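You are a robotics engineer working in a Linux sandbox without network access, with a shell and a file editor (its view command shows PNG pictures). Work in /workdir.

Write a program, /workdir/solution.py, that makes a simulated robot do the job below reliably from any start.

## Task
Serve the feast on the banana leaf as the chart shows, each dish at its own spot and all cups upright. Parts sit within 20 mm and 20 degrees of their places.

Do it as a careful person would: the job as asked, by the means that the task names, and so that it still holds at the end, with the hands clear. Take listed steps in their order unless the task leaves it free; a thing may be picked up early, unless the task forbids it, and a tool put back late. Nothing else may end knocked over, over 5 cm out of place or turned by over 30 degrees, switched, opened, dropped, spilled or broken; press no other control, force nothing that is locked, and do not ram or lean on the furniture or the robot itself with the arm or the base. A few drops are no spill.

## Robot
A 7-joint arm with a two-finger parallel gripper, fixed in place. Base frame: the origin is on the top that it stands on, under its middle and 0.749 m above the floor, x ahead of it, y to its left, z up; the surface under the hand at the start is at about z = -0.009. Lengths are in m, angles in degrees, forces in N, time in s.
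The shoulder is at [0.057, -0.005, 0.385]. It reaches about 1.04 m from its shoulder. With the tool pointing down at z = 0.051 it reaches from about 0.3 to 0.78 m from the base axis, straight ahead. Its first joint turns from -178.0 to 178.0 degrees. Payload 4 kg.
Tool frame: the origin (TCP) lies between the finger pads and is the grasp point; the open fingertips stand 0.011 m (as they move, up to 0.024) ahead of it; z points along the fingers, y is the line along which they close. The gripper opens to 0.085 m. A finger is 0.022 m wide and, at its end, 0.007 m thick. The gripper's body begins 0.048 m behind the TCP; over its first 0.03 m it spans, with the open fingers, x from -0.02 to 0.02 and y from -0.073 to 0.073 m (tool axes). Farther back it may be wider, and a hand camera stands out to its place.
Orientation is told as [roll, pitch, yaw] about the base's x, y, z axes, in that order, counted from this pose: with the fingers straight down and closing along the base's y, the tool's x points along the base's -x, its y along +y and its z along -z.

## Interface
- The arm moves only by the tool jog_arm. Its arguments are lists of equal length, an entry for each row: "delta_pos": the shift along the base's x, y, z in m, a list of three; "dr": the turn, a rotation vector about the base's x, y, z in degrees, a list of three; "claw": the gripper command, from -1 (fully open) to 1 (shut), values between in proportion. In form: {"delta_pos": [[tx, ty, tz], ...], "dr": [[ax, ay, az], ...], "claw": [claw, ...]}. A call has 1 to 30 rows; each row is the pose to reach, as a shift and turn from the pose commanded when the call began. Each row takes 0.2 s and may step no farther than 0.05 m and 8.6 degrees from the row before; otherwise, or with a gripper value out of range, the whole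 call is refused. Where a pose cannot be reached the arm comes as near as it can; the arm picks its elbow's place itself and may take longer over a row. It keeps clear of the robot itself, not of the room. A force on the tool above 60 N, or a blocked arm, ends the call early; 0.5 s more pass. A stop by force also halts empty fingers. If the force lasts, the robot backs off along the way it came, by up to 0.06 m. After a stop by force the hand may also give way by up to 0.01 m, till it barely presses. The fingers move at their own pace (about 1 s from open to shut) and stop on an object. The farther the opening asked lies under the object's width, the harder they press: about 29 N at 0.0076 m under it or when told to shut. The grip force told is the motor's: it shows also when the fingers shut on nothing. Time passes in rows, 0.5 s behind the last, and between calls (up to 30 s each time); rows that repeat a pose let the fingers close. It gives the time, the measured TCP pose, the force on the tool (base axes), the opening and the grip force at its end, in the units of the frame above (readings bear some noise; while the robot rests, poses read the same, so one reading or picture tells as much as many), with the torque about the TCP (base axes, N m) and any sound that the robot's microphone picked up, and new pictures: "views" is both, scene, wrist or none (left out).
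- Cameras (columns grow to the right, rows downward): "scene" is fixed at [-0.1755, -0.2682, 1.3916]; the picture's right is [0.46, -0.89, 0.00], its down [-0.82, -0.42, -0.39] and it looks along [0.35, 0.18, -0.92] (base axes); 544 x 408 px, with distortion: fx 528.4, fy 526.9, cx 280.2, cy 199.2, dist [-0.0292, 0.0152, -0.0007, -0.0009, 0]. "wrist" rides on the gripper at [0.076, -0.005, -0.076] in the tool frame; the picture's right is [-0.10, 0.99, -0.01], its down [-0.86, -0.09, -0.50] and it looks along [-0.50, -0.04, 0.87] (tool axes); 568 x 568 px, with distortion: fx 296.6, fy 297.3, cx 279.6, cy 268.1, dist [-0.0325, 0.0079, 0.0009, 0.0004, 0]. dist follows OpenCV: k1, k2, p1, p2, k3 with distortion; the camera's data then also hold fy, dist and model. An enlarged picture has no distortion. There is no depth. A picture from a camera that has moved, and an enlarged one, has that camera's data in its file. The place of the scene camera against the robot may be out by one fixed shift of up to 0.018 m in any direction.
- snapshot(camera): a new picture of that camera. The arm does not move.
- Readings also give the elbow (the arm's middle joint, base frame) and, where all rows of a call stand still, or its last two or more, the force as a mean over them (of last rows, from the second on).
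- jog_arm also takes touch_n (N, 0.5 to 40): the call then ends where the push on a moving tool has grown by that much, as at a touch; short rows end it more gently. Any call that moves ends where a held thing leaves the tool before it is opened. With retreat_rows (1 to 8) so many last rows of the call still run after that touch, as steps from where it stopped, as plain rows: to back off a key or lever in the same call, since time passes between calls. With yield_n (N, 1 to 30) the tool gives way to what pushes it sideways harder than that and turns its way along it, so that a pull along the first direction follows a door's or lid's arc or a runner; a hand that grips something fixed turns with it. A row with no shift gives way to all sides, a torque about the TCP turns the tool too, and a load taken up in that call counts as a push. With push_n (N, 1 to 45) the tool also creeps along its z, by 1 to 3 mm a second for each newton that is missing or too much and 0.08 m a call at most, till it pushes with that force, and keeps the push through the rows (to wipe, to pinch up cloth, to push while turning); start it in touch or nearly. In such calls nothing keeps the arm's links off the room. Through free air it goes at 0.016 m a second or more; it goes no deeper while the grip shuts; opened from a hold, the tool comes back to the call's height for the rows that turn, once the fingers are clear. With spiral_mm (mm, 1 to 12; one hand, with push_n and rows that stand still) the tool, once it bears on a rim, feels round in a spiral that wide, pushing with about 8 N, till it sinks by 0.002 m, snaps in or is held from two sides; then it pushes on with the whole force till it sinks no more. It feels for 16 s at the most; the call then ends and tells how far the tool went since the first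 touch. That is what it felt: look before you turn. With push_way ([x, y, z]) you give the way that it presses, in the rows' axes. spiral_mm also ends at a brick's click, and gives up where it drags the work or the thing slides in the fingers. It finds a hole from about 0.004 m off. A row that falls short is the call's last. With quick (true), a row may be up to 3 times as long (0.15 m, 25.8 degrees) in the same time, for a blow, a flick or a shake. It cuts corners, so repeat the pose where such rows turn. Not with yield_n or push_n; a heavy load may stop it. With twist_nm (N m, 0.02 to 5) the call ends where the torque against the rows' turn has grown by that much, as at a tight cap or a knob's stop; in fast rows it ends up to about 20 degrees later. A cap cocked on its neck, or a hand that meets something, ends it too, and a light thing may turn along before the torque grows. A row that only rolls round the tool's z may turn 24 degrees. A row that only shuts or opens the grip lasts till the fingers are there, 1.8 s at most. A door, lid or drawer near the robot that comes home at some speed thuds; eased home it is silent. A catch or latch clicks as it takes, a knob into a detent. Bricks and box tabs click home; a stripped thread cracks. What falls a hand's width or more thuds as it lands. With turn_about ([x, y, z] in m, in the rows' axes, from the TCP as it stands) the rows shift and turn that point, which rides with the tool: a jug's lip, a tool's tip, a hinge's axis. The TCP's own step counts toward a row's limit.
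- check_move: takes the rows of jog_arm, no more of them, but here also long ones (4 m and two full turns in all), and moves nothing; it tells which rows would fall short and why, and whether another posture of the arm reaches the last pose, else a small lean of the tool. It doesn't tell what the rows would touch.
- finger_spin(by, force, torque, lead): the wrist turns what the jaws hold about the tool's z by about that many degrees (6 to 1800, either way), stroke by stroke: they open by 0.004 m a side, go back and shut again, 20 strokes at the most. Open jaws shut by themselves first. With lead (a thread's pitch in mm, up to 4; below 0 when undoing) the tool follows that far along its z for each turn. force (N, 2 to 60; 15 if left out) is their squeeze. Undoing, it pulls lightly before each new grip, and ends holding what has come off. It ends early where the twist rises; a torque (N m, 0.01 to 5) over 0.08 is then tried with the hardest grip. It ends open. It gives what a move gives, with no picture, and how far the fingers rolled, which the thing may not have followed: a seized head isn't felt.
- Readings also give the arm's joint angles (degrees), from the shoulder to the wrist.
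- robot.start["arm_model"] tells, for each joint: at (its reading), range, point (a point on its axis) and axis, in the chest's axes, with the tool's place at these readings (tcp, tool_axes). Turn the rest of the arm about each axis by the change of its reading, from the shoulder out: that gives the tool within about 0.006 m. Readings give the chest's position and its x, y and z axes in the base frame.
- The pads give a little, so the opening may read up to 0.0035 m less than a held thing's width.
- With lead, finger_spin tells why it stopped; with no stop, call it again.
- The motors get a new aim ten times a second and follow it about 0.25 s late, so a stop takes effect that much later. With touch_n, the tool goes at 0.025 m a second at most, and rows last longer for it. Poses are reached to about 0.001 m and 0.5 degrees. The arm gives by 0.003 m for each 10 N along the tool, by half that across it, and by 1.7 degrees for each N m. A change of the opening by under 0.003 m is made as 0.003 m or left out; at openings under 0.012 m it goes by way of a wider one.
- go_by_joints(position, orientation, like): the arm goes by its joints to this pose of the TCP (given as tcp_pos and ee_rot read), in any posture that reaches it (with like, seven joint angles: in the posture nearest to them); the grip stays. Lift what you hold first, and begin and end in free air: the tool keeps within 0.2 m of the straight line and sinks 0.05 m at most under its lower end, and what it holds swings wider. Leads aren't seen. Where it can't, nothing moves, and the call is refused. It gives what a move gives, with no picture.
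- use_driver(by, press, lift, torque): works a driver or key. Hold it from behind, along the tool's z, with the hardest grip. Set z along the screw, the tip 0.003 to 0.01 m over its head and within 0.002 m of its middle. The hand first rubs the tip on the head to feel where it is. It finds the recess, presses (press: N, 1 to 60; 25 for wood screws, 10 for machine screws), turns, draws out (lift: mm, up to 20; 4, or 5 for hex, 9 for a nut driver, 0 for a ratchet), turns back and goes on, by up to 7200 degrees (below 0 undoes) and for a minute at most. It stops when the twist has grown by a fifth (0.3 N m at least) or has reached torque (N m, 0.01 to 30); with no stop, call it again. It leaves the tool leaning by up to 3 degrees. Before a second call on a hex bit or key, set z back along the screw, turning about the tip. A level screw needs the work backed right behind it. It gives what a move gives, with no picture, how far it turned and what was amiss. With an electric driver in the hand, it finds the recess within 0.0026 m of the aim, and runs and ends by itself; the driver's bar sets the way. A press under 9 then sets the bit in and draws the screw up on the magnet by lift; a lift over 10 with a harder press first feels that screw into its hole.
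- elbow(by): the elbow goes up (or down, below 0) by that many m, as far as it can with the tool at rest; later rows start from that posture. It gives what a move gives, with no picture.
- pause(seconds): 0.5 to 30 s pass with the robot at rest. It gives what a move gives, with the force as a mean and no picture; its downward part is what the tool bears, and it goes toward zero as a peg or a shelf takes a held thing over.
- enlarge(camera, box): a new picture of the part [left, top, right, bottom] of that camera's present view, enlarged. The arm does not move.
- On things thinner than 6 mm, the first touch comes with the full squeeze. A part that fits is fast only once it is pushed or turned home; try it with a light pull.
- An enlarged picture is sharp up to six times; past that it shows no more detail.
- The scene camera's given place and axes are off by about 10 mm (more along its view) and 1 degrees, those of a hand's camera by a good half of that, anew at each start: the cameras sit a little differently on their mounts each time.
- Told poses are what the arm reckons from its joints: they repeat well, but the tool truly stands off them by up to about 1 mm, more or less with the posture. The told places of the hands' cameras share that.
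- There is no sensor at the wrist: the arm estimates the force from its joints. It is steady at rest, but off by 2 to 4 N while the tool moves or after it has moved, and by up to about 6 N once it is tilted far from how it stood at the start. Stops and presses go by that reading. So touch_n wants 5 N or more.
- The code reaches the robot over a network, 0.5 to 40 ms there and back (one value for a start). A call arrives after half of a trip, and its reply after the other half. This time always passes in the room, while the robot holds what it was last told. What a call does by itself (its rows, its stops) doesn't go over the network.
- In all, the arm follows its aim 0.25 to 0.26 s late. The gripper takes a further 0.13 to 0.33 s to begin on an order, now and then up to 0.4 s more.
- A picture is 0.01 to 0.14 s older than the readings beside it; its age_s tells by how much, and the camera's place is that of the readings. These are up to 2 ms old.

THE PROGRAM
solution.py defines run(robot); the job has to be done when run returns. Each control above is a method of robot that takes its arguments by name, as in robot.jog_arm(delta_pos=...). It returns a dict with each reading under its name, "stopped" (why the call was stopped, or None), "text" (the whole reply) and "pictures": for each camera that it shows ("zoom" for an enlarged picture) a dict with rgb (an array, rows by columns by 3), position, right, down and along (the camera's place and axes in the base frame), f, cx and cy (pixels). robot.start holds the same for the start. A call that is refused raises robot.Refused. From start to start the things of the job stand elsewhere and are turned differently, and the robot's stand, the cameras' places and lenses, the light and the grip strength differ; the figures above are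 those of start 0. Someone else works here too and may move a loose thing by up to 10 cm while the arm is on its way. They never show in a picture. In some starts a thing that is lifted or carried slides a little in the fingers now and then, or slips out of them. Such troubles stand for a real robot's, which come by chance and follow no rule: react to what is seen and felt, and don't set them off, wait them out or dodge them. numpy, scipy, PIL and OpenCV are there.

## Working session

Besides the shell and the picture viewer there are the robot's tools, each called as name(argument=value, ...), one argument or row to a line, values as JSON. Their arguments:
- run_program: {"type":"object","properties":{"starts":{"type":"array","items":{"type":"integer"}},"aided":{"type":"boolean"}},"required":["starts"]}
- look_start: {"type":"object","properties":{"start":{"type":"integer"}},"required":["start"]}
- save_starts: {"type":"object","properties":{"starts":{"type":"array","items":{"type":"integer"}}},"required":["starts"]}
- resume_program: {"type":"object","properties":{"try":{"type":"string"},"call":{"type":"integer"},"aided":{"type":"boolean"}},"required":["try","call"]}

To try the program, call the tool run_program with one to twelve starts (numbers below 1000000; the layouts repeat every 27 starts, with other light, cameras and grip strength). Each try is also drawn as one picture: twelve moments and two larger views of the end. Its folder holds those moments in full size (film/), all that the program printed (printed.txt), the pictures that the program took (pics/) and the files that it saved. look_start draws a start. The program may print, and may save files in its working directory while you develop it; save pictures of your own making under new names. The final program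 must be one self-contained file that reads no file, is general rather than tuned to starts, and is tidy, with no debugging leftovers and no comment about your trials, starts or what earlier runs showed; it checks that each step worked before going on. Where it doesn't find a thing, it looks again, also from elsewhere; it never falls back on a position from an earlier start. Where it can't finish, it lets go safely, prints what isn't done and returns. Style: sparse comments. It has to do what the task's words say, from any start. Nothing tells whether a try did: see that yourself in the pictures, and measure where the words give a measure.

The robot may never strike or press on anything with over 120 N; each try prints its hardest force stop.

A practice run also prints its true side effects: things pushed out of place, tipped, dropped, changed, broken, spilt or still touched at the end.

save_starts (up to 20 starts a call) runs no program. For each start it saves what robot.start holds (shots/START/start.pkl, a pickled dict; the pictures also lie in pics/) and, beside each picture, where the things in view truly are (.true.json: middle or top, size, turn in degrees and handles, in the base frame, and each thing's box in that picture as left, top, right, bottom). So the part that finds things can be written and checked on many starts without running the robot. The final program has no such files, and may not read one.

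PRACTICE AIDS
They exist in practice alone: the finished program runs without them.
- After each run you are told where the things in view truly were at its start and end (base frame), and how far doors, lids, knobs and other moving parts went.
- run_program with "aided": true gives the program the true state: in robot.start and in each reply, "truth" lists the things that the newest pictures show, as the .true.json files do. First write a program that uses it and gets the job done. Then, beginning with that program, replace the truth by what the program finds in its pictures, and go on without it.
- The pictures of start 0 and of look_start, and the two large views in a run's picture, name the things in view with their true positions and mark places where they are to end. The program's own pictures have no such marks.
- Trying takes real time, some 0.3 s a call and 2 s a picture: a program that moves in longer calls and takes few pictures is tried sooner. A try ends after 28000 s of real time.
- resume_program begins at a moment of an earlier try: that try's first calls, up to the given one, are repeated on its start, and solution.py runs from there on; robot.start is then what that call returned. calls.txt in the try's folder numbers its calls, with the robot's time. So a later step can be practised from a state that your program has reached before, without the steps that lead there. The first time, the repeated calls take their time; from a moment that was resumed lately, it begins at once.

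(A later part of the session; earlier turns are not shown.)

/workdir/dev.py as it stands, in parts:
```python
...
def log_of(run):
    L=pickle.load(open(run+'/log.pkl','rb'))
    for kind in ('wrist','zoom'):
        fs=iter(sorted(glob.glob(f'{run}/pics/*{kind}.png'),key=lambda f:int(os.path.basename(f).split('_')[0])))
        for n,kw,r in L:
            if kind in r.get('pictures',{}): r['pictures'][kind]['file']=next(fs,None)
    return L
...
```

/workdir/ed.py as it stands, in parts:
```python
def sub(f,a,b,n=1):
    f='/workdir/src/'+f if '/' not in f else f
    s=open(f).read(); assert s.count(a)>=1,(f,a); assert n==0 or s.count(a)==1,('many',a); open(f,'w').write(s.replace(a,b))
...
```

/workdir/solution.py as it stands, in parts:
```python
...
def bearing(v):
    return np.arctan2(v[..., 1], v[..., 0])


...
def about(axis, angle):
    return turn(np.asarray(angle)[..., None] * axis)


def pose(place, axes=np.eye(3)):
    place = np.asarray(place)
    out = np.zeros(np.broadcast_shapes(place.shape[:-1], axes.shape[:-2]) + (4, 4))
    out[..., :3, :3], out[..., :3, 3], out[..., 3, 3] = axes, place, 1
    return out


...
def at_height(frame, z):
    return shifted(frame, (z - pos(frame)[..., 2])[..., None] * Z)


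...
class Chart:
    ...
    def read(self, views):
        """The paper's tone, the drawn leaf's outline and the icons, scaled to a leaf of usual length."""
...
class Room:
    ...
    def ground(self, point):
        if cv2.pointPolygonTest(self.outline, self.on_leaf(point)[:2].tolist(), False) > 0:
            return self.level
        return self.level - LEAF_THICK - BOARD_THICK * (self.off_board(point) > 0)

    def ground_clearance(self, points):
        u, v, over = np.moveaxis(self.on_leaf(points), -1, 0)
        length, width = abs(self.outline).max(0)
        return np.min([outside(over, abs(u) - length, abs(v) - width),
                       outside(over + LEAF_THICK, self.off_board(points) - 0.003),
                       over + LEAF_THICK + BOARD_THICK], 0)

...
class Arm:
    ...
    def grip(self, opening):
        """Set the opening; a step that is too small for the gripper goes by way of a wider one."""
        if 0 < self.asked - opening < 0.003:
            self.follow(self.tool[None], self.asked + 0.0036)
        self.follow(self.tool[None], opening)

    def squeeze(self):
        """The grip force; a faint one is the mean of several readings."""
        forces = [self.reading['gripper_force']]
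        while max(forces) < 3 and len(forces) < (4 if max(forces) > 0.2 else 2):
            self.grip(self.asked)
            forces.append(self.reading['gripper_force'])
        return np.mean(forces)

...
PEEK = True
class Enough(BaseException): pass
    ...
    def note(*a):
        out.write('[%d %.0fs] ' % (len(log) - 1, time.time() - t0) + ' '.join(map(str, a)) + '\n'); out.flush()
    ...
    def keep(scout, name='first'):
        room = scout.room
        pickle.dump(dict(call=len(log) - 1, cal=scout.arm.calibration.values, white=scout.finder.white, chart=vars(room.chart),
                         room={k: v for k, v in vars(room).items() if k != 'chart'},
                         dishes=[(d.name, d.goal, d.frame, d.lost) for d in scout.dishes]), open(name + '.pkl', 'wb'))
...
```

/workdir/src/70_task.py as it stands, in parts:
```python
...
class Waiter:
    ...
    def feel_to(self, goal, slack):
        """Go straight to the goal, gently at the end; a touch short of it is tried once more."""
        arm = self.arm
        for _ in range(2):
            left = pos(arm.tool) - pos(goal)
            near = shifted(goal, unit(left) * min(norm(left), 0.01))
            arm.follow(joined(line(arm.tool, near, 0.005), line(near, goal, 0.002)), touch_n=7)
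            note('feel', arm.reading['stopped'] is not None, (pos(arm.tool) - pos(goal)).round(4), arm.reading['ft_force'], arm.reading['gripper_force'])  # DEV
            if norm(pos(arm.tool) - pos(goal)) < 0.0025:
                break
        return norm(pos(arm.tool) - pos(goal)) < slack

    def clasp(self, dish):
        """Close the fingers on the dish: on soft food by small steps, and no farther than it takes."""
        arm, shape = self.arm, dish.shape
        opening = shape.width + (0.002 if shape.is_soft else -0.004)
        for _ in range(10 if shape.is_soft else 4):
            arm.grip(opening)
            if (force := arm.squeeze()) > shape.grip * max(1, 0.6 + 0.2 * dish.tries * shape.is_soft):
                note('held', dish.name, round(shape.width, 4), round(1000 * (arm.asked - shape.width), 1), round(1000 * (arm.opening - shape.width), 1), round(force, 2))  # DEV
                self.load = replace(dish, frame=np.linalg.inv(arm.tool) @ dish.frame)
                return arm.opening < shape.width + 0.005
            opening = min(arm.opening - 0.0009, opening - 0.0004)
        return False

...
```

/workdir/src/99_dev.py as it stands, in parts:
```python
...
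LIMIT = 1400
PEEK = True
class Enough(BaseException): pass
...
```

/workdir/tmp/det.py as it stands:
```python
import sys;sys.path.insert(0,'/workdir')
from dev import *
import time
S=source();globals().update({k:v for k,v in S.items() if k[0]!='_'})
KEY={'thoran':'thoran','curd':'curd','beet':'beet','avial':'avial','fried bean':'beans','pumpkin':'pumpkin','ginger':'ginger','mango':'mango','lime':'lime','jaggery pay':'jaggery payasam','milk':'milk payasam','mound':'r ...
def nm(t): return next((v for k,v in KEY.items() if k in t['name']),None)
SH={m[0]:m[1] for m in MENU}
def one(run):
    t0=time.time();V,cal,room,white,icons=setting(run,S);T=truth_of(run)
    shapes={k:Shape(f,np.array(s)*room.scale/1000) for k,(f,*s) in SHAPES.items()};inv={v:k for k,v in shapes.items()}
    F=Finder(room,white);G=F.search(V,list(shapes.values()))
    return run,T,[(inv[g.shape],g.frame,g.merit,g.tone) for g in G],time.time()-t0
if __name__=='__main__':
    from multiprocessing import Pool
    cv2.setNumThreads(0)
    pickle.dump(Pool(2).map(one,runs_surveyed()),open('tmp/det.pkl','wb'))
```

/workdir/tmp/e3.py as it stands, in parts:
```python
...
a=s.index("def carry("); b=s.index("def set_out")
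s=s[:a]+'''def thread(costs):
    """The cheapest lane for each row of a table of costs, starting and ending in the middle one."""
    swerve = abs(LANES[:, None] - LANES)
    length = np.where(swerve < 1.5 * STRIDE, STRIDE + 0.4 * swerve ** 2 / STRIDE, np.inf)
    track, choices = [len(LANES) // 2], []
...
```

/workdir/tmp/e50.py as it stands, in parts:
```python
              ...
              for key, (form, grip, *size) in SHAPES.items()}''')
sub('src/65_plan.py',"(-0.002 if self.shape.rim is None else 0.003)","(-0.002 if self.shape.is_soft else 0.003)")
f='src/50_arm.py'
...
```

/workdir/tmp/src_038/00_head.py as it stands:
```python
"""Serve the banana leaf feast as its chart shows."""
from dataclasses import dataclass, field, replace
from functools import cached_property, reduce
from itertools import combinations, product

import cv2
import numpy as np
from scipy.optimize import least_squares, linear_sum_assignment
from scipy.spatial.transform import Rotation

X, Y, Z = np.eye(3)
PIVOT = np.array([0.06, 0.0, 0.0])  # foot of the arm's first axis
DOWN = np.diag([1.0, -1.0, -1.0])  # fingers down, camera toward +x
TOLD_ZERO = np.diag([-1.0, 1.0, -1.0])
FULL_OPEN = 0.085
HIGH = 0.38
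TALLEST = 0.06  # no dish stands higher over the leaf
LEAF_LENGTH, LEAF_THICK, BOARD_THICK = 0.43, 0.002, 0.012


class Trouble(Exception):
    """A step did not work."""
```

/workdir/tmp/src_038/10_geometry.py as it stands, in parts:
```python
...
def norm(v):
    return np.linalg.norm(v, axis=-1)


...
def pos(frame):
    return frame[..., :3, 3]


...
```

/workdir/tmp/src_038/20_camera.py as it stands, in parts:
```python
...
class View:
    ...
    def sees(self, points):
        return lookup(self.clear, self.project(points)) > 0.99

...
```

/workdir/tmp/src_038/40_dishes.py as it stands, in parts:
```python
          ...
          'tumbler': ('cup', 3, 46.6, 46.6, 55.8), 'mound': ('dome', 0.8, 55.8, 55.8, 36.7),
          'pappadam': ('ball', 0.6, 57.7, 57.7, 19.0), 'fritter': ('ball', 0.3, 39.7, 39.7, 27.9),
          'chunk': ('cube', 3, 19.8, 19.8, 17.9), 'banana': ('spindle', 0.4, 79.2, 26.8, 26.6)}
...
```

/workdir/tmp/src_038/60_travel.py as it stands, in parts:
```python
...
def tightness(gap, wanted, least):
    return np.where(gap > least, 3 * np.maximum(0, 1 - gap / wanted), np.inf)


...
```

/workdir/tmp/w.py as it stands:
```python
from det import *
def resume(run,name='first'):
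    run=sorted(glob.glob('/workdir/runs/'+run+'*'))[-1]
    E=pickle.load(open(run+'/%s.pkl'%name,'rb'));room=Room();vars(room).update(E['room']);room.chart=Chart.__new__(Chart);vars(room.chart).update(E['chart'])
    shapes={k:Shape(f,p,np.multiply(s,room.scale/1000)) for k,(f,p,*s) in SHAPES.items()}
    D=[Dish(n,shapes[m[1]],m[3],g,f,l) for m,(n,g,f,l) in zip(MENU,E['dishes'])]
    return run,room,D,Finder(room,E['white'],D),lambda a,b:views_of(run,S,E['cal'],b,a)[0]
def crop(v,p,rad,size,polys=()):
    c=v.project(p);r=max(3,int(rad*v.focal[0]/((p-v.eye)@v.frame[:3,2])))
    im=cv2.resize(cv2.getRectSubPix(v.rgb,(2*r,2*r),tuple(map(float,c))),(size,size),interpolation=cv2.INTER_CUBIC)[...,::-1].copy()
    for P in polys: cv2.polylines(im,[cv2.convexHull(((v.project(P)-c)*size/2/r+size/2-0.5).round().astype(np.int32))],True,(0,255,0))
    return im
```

```bash
cd /workdir; python3 ev.py 038 | cut -c1-210; echo; cat runs/038_*/dev.txt | grep "] peek" | awk '{k=$4" "($5>0.25?"felt":"faint")" "$6; c[k]++} END{for(k in c) print k,c[k]}' | sort | tr '\n' ';'; echo; grep -E "SLIPPED|PICK FAILED|BACK" runs/038_*/dev.txt | sed 's/runs.038_start//;s/.dev.txt//' | cut -c1-70
```

```text
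038_start271 465 calls 1016.1 s {'held': 21, 'CARRY STOP': 1, 'SLIPPED': 1, 'recover': 1, 'no route': 2, 'parked at': 1}
    mm 2.3 curd | tilt 0.0 banana* | yaw 0.4 chunk | The feast is served.
038_start272 447 calls 966.3 s {'held': 20, 'no route': 1, 'parked at': 1}
    mm 2.6 beans | tilt 180.0 chunk | yaw 0.5 banana* | The feast is served.
038_start276 426 calls 856.1 s {'held': 18}
    mm 2.3 beet | tilt 0.0 thoran | yaw 0.3 chunk* | The feast is served.
038_start278 447 calls 918.4 s {'TRAVEL STOPPED': 1, 'held': 18, 'PICK FAILED': 1, 'recover': 1}
    mm 1.9 rice | tilt 0.0 banana* | yaw 0.4 chunk | The feast is served.
038_start284 478 calls 985.2 s {'held': 20, 'PICK FAILED': 1, 'recover': 2, 'CARRY STOP': 1, 'SLIPPED': 1}
    mm 2.4 curd | tilt 0.0 thoran | yaw 0.4 banana* | The feast is served.
038_start299 544 calls 1127.8 s {'held': 22, 'recover': 3, 'TRAVEL STOPPED': 2, 'SLIPPED': 2, 'no route': 1, 'parked at': 1}
    mm 6.7 ginger | tilt 0.0 thoran | yaw 0.4 chunk | The feast is served.
038_start304 430 calls 892.4 s {'held': 18}
    mm 2.8 banana* | tilt 0.0 banana* | yaw 0.5 banana* | The feast is served.
038_start306 449 calls 994.1 s {'held': 19, 'no route': 1, 'parked at': 1}
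    mm 2.0 curd | tilt 0.0 thoran | yaw 0.7 chunk | The feast is served.
038_start310 474 calls 933.7 s {'held': 19, 'SLIPPED': 1, 'recover': 1}
    mm 2.6 curd | tilt 0.0 thoran | yaw 0.5 chunk* | The feast is served.
038_start311 429 calls 901.3 s {'held': 18}
    mm 2.0 thoran | tilt 0.0 thoran | yaw 0.8 banana* | The feast is served.
038_start321 448 calls 992.1 s {'held': 19, 'SLIPPED': 1, 'recover': 1}
    mm 3.0 chunk* | tilt 0.0 banana* | yaw 0.8 chunk* | The feast is served.
038_start322 489 calls 1049.7 s {'held': 20, 'SLIPPED': 1, 'recover': 1}
    mm 3.0 banana* | tilt 0.0 banana* | yaw 2.0 chunk* | The feast is served.

banana faint True 3;banana felt True 21;fritter faint False 6;fritter faint True 10;fritter felt True 14;pappadam faint False 2;pappadam felt True 24;rice faint False 2;rice felt True 48;
271:[194 658s] SLIPPED avial True None [0.3074 0.2415 0.0839]
278:[320 721s] PICK FAILED chunk None 0.0139 (np.float64(0.00089184604
284:[168 417s] PICK FAILED chunk None 0.0135 (np.float64(0.00086484850
284:[441 881s] SLIPPED milk payasam False None [ 0.4642 -0.112   0.116
299:[252 643s] SLIPPED fritter False None [ 0.4322 -0.0335  0.0816]
299:[288 687s] SLIPPED fritter False None [ 0.4322 -0.0333  0.0813]
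310:[289 668s] SLIPPED fritter False None [0.4164 0.1995 0.081 ]
321:[350 954s] SLIPPED pappadam False None [ 0.3737 -0.3553  0.1043]
322:[374 826s] SLIPPED rice False None [ 0.3215 -0.4561  0.084 ]
```

```bash
cd /workdir && for n in fritter banana pappadam rice; do echo -n "$n: "; grep -hE "held $n|SLIPPED $n" runs/038_*/dev.txt | awk '$3=="held"{printf "%s/%s/%s ",$6,$7,$8} $3=="SLIPPED"{printf "<NOLIFT> "}'; echo; done; cd tmp; cat > v2.py <<'E'
from w import *
rows=[]
for name in ('038_start272','038_start299','038_start322'):
    run,room,D,F,views=resume(name,'end');n=len(log_of(run));V=views(n-20,n);T=[t for _,_,r in log_of(run)[-20:] for t in r.get('truth') or [] if 'chunk' in t['name']]
    ims=[]
    for d in D[15:17]:
        t=[t['tilt'] for t in T if norm(np.array(t['centre'])-pos(d.frame))<0.01]
        W=sorted((v for v in V if v.sees(pos(d.frame)[None])[0]),key=lambda v:norm(v.eye-pos(d.frame)))
        for v in (W[0],W[1],W[3]):
            im=crop(v,pos(d.frame),0.018,240);cv2.putText(im,str(t[-1:]),(5,20),0,0.6,(255,255,255),1,16);ims.append(im)
    rows.append(np.hstack(ims))
cv2.imwrite('t.png',np.vstack(rows))
E
python3 v2.py
```

```text
fritter: -1.1/-1.0/0.32 -0.8/-0.7/0.4 -1.8/-1.7/0.52 -1.7/-1.6/0.35 -2.0/-1.9/0.73 -1.7/-1.5/0.43 <NOLIFT> -1.7/-1.5/0.35 <NOLIFT> -2.4/-2.2/0.48 -1.7/-1.6/0.65 -3.6/-3.5/0.78 -1.1/-1.5/0.32 <NOLIFT> -2.4/-2.2/0.68 -2.0/-2.1/0.55 -1.6/-1.7/0.4 -1.2/-1.1/0.4 
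banana: -1.4/-1.3/1.4 -1.4/-0.9/1.45 -0.6/-0.5/0.5 -0.7/-0.5/0.62 -0.5/-0.4/0.78 -1.0/-0.8/1.38 -1.0/-0.6/1.25 -0.6/-0.4/1.0 -1.2/-0.7/2.22 -0.5/-0.3/1.18 -0.2/-0.3/0.52 -0.2/0.3/0.85 
pappadam: -1.4/-1.3/0.68 -1.1/-0.2/0.78 -2.0/-1.6/1.75 -0.9/-0.9/0.7 -1.3/-0.8/1.0 -1.9/-1.7/0.68 -2.6/-2.3/1.18 -1.6/-1.1/1.6 -1.4/-1.1/1.35 -3.1/-2.5/1.52 2.0/2.8/0.95 <NOLIFT> -1.3/-0.7/1.23 -0.6/-0.1/0.78 
rice: -2.7/-2.2/1.45 -1.5/-1.0/2.05 -0.9/-0.8/0.85 -1.7/-1.6/1.6 -2.1/-1.7/1.45 -2.6/-2.5/1.7 -2.2/-2.0/1.55 -2.9/-2.8/1.7 -2.8/-2.2/1.75 -2.3/-1.9/1.9 -1.5/-1.6/1.1 -2.5/-2.3/1.25 -3.0/-2.4/1.18 -3.0/-3.0/0.98 -1.9/-2.1/1.62 -3.0/-2.9/1.4 -1.2/-0.9/0.87 -1.5/-0.9/1.98 -1.4/-1.5/0.82 -2.7/-2.1/1.02 -1.1/-0.5/1.2 -1.9/-1.5/1.45 -2.8/-2.7/1.48 -2.4/-2.3/0.9 <NOLIFT> -1.7/-1.1/1.75 
```

View /workdir/tmp/t.png

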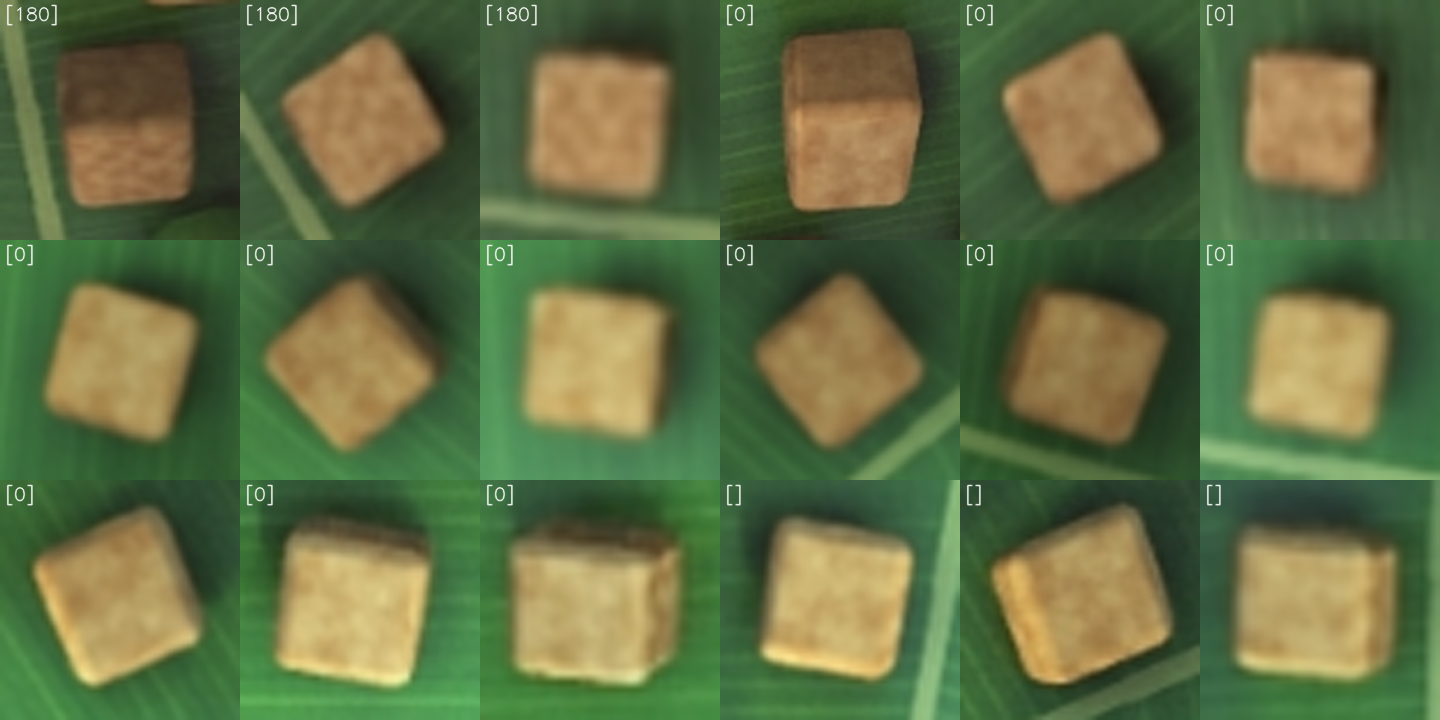

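```bash
cd /workdir && sed -i "s/'fritter': ('ball', 0.3,/'fritter': ('ball', 0.4,/" src/40_dishes.py && sed -i 's/^PEEK = True/PEEK = False/' src/99_dev.py && sed -i 's/import dataclass, field, replace/import dataclass, replace/' src/00_head.py && ./build.sh final && python3 - <<'E'
import ast,re,collections
s=open('/workdir/solution.py').read();t=ast.parse(s)
w=collections.Counter(re.findall(r'[A-Za-z_]\w*',s))
names=set()
for n in ast.walk(t):
    if isinstance(n,(ast.FunctionDef,ast.ClassDef)): names.add(n.name)
    if isinstance(n,ast.alias): names.add(n.asname or n.name)
    if isinstance(n,ast.Name) and isinstance(n.ctx,ast.Store): names.add(n.id)
    if isinstance(n,ast.Attribute) and isinstance(n.ctx,ast.Store): names.add(n.attr)
loads={n.id for n in ast.walk(t) if isinstance(n,ast.Name) and isinstance(n.ctx,ast.Load)}|{n.attr for n in ast.walk(t) if isinstance(n,ast.Attribute) and isinstance(n.ctx,ast.Load)}
print('never loaded',sorted(names-loads))
import builtins
args={a.arg for n in ast.walk(t) if isinstance(n,ast.arguments) for a in n.args+n.kwonlyargs+[x for x in (n.vararg,n.kwarg) if x]}|{n.name for n in ast.walk(t) if isinstance(n,ast.ExceptHandler)}
print('undefined',{n.id for n in ast.walk(t) if isinstance(n,ast.Name) and isinstance(n.ctx,ast.Load)}-names-args-set(dir(builtins)))
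for f in ast.walk(t):
    if isinstance(f,ast.FunctionDef):
        st={n.id for n in ast.walk(f) if isinstance(n,ast.Name) and isinstance(n.ctx,ast.Store)}|{a.arg for a in f.args.args}
        ld={n.id for n in ast.walk(f) if isinstance(n,ast.Name) and isinstance(n.ctx,ast.Load)}
        if st-ld-{'_','self'}: print('unused local',f.name,st-ld-{'_','self'})
for k,l in enumerate(s.split('\n'),1):
    if len(l)>120: print(k,len(l),l.strip()[:140])
print(re.findall(r'\n{4,}',s),repr(s[-30:]))
for k,l in enumerate(s.split('\n'),1):
    if '#' in l and '# -----' not in l: print(k,l[l.index('#'):])
E
grep -n "roll" src/60_travel.py src/70_task.py | cut -c1-130
```

```text
1974 solution.py
never loaded ['_', '__init__', 'force']
undefined set()
unused local clasp {'force'}
955 121 flat = at_height(pose(pos(frame), about(Z, bearing(frame[:3, 0]))), self.room.ground(pos(frame)) + shape.half[2])
1449 122 costs = np.array([tightness((room.ground_clearance(points[:, low] + lift * Z) + slack[low]).min(1), 0.0025, 0.001)
[] "print('The feast is served.')\n"
12 # foot of the arm's first axis
13 # fingers down, camera toward +x
17 # no dish stands higher over the leaf
626 # Form; the grip force that holds it, in N; its size for a leaf of usual length, in mm.
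632 # Name, shape, and the tones of the icon and of the food, against white paper.
652 # The two pale curries differ most in that one has red and green bits in it.
665 # how far from plumb the fingers may come to it
803 # from -1 (plain) to 1
1747 # the dish between the fingers, with its pose against the tool
src/60_travel.py:82:    def look_at(self, target, distance, way=-Z, roll=0.0):
src/60_travel.py:86:        rolls = np.radians((0, -50, 50, -100, 100, -150, 150))
src/60_travel.py:87:        level = about(Z, outward + rolls) @ DOWN
src/60_travel.py:91:        costs = (3 * norm(leans)[:, None] + 0.4 * abs(rolls - roll)).ravel()
```

```bash
cd /workdir && cat > tmp/e53.py <<'E'
import sys; sys.path.insert(0,'/workdir')
from ed import sub
sub('src/60_travel.py',"way=-Z, roll=0.0):","way=-Z):")
sub('src/60_travel.py',"abs(rolls - roll)","abs(rolls)")
sub('src/40_dishes.py',"""        flat = at_height(pose(pos(frame), about(Z, bearing(frame[:3, 0]))), self.room.ground(pos(frame)) + shape.half[2])
""","""        height = self.room.ground(pos(frame)) + shape.half[2]
        flat = at_height(pose(pos(frame), about(Z, bearing(frame[:3, 0]))), height)
""")
sub('src/65_plan.py',"""        costs = np.array([tightness((room.ground_clearance(points[:, low] + lift * Z) + slack[low]).min(1), 0.0025, 0.001)
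                          + 150 * lift for lift in lifts])
""","""        gaps = np.array([(room.ground_clearance(points[:, low] + lift * Z) + slack[low]).min(1) for lift in lifts])
        costs = tightness(gaps, 0.0025, 0.001) + 150 * lifts[:, None]
""")
sub('src/70_task.py',"""        for _ in range(10 if shape.is_soft else 4):
            arm.grip(opening)
            if (force := arm.squeeze()) > shape.grip * max(1, 0.6 + 0.2 * dish.tries * shape.is_soft):
""","""        enough = shape.grip * (1 + 0.2 * shape.is_soft * max(dish.tries - 2, 0))
        for _ in range(10 if shape.is_soft else 4):
            arm.grip(opening)
            if arm.squeeze() > enough:
""")
sub('src/70_task.py',", round(force, 2))  # DEV",", arm.reading['gripper_force'])  # DEV")
E
python3 tmp/e53.py && ./build.sh final && grep -c "note(\|keep(\|PEEK\|pickle\|open(" solution.py; rm -rf tmp/src_039; cp -r src tmp/src_039; cp solution.py tmp/final_039.py; cat ev.py | head -40
```

```text
1976 solution.py
0
import sys,glob,pickle,re,os,numpy as np
from collections import Counter
KEY={'thoran':'thoran','curd':'curd','beet':'beet','avial':'avial','fried bean':'beans','pumpkin':'pumpkin','ginger':'ginger','mango':'mango','lime':'lime','jaggery pay':'jaggery payasam','milk':'milk payasam','mound':'rice','papp':'pappadam','fritter':'fritter','chunk':'chunk','small banana':'banana'}
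def nm(t): return next((v for k,v in KEY.items() if k in t['name']),None)
for run in sorted(sum((glob.glob('/workdir/runs/%s*'%p) for p in sys.argv[1:]),[])):
    L=pickle.load(open(run+'/log.pkl','rb'));txt=open(run+'/dev.txt').read()
    C=Counter(re.findall(r'PICK FAILED|SLIPPED|BACK|CARRY STOP|TRAVEL STOPPED|recover|resurvey|no route|parked at|held',txt))
    print(os.path.basename(run),len(L),'calls',[r['t'] for _,_,r in L if 't' in r][-1],'s',dict(C))
    if not os.path.exists(run+'/end.pkl'): print('   NO END');continue
    E=pickle.load(open(run+'/end.pkl','rb'))
    last=max(int(m) for m in re.findall(r'\[(\d+) \d+s\] (?:feel|held)',txt) or [0])
    T=[t for _,_,r in L[last+2:] for t in r.get('truth') or []]
    out=[]
    for name,goal,frame,lost in E['dishes']:
        per={'chunk':90,'banana':360}.get(name);gy=np.degrees(np.arctan2(goal[1,0],goal[0,0]))
        c=[t for t in T if nm(t)==name and (name not in ('chunk','rice') or lost or np.hypot(*(t['centre'][:2]-frame[:2,3]))<0.015)]
        if c:
            t=min(c,key=lambda t:np.hypot(*(t['centre'][:2]-goal[:2,3])));p,tilt,yaw=t['centre'],t['tilt'],t['yaw']
        elif lost: out.append((999,0,0,name+' LOST'));continue
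        else: p,tilt,yaw=frame[:3,3],np.degrees(np.arccos(min(1,frame[2,2]))),np.degrees(np.arctan2(frame[1,0],frame[0,0]));name+='*'
        out.append((1000*np.hypot(*(p[:2]-goal[:2,3])),tilt,abs((yaw-gy+per/2)%per-per/2) if per else 0,name))
    print('   ',' | '.join('%s %.1f %s'%(w,m[k],m[3]) for k,w in enumerate(('mm','tilt','yaw')) for m in [max(out,key=lambda o:o[k])]),'|',open(run+'/printed.txt').read().strip()[-100:])
```

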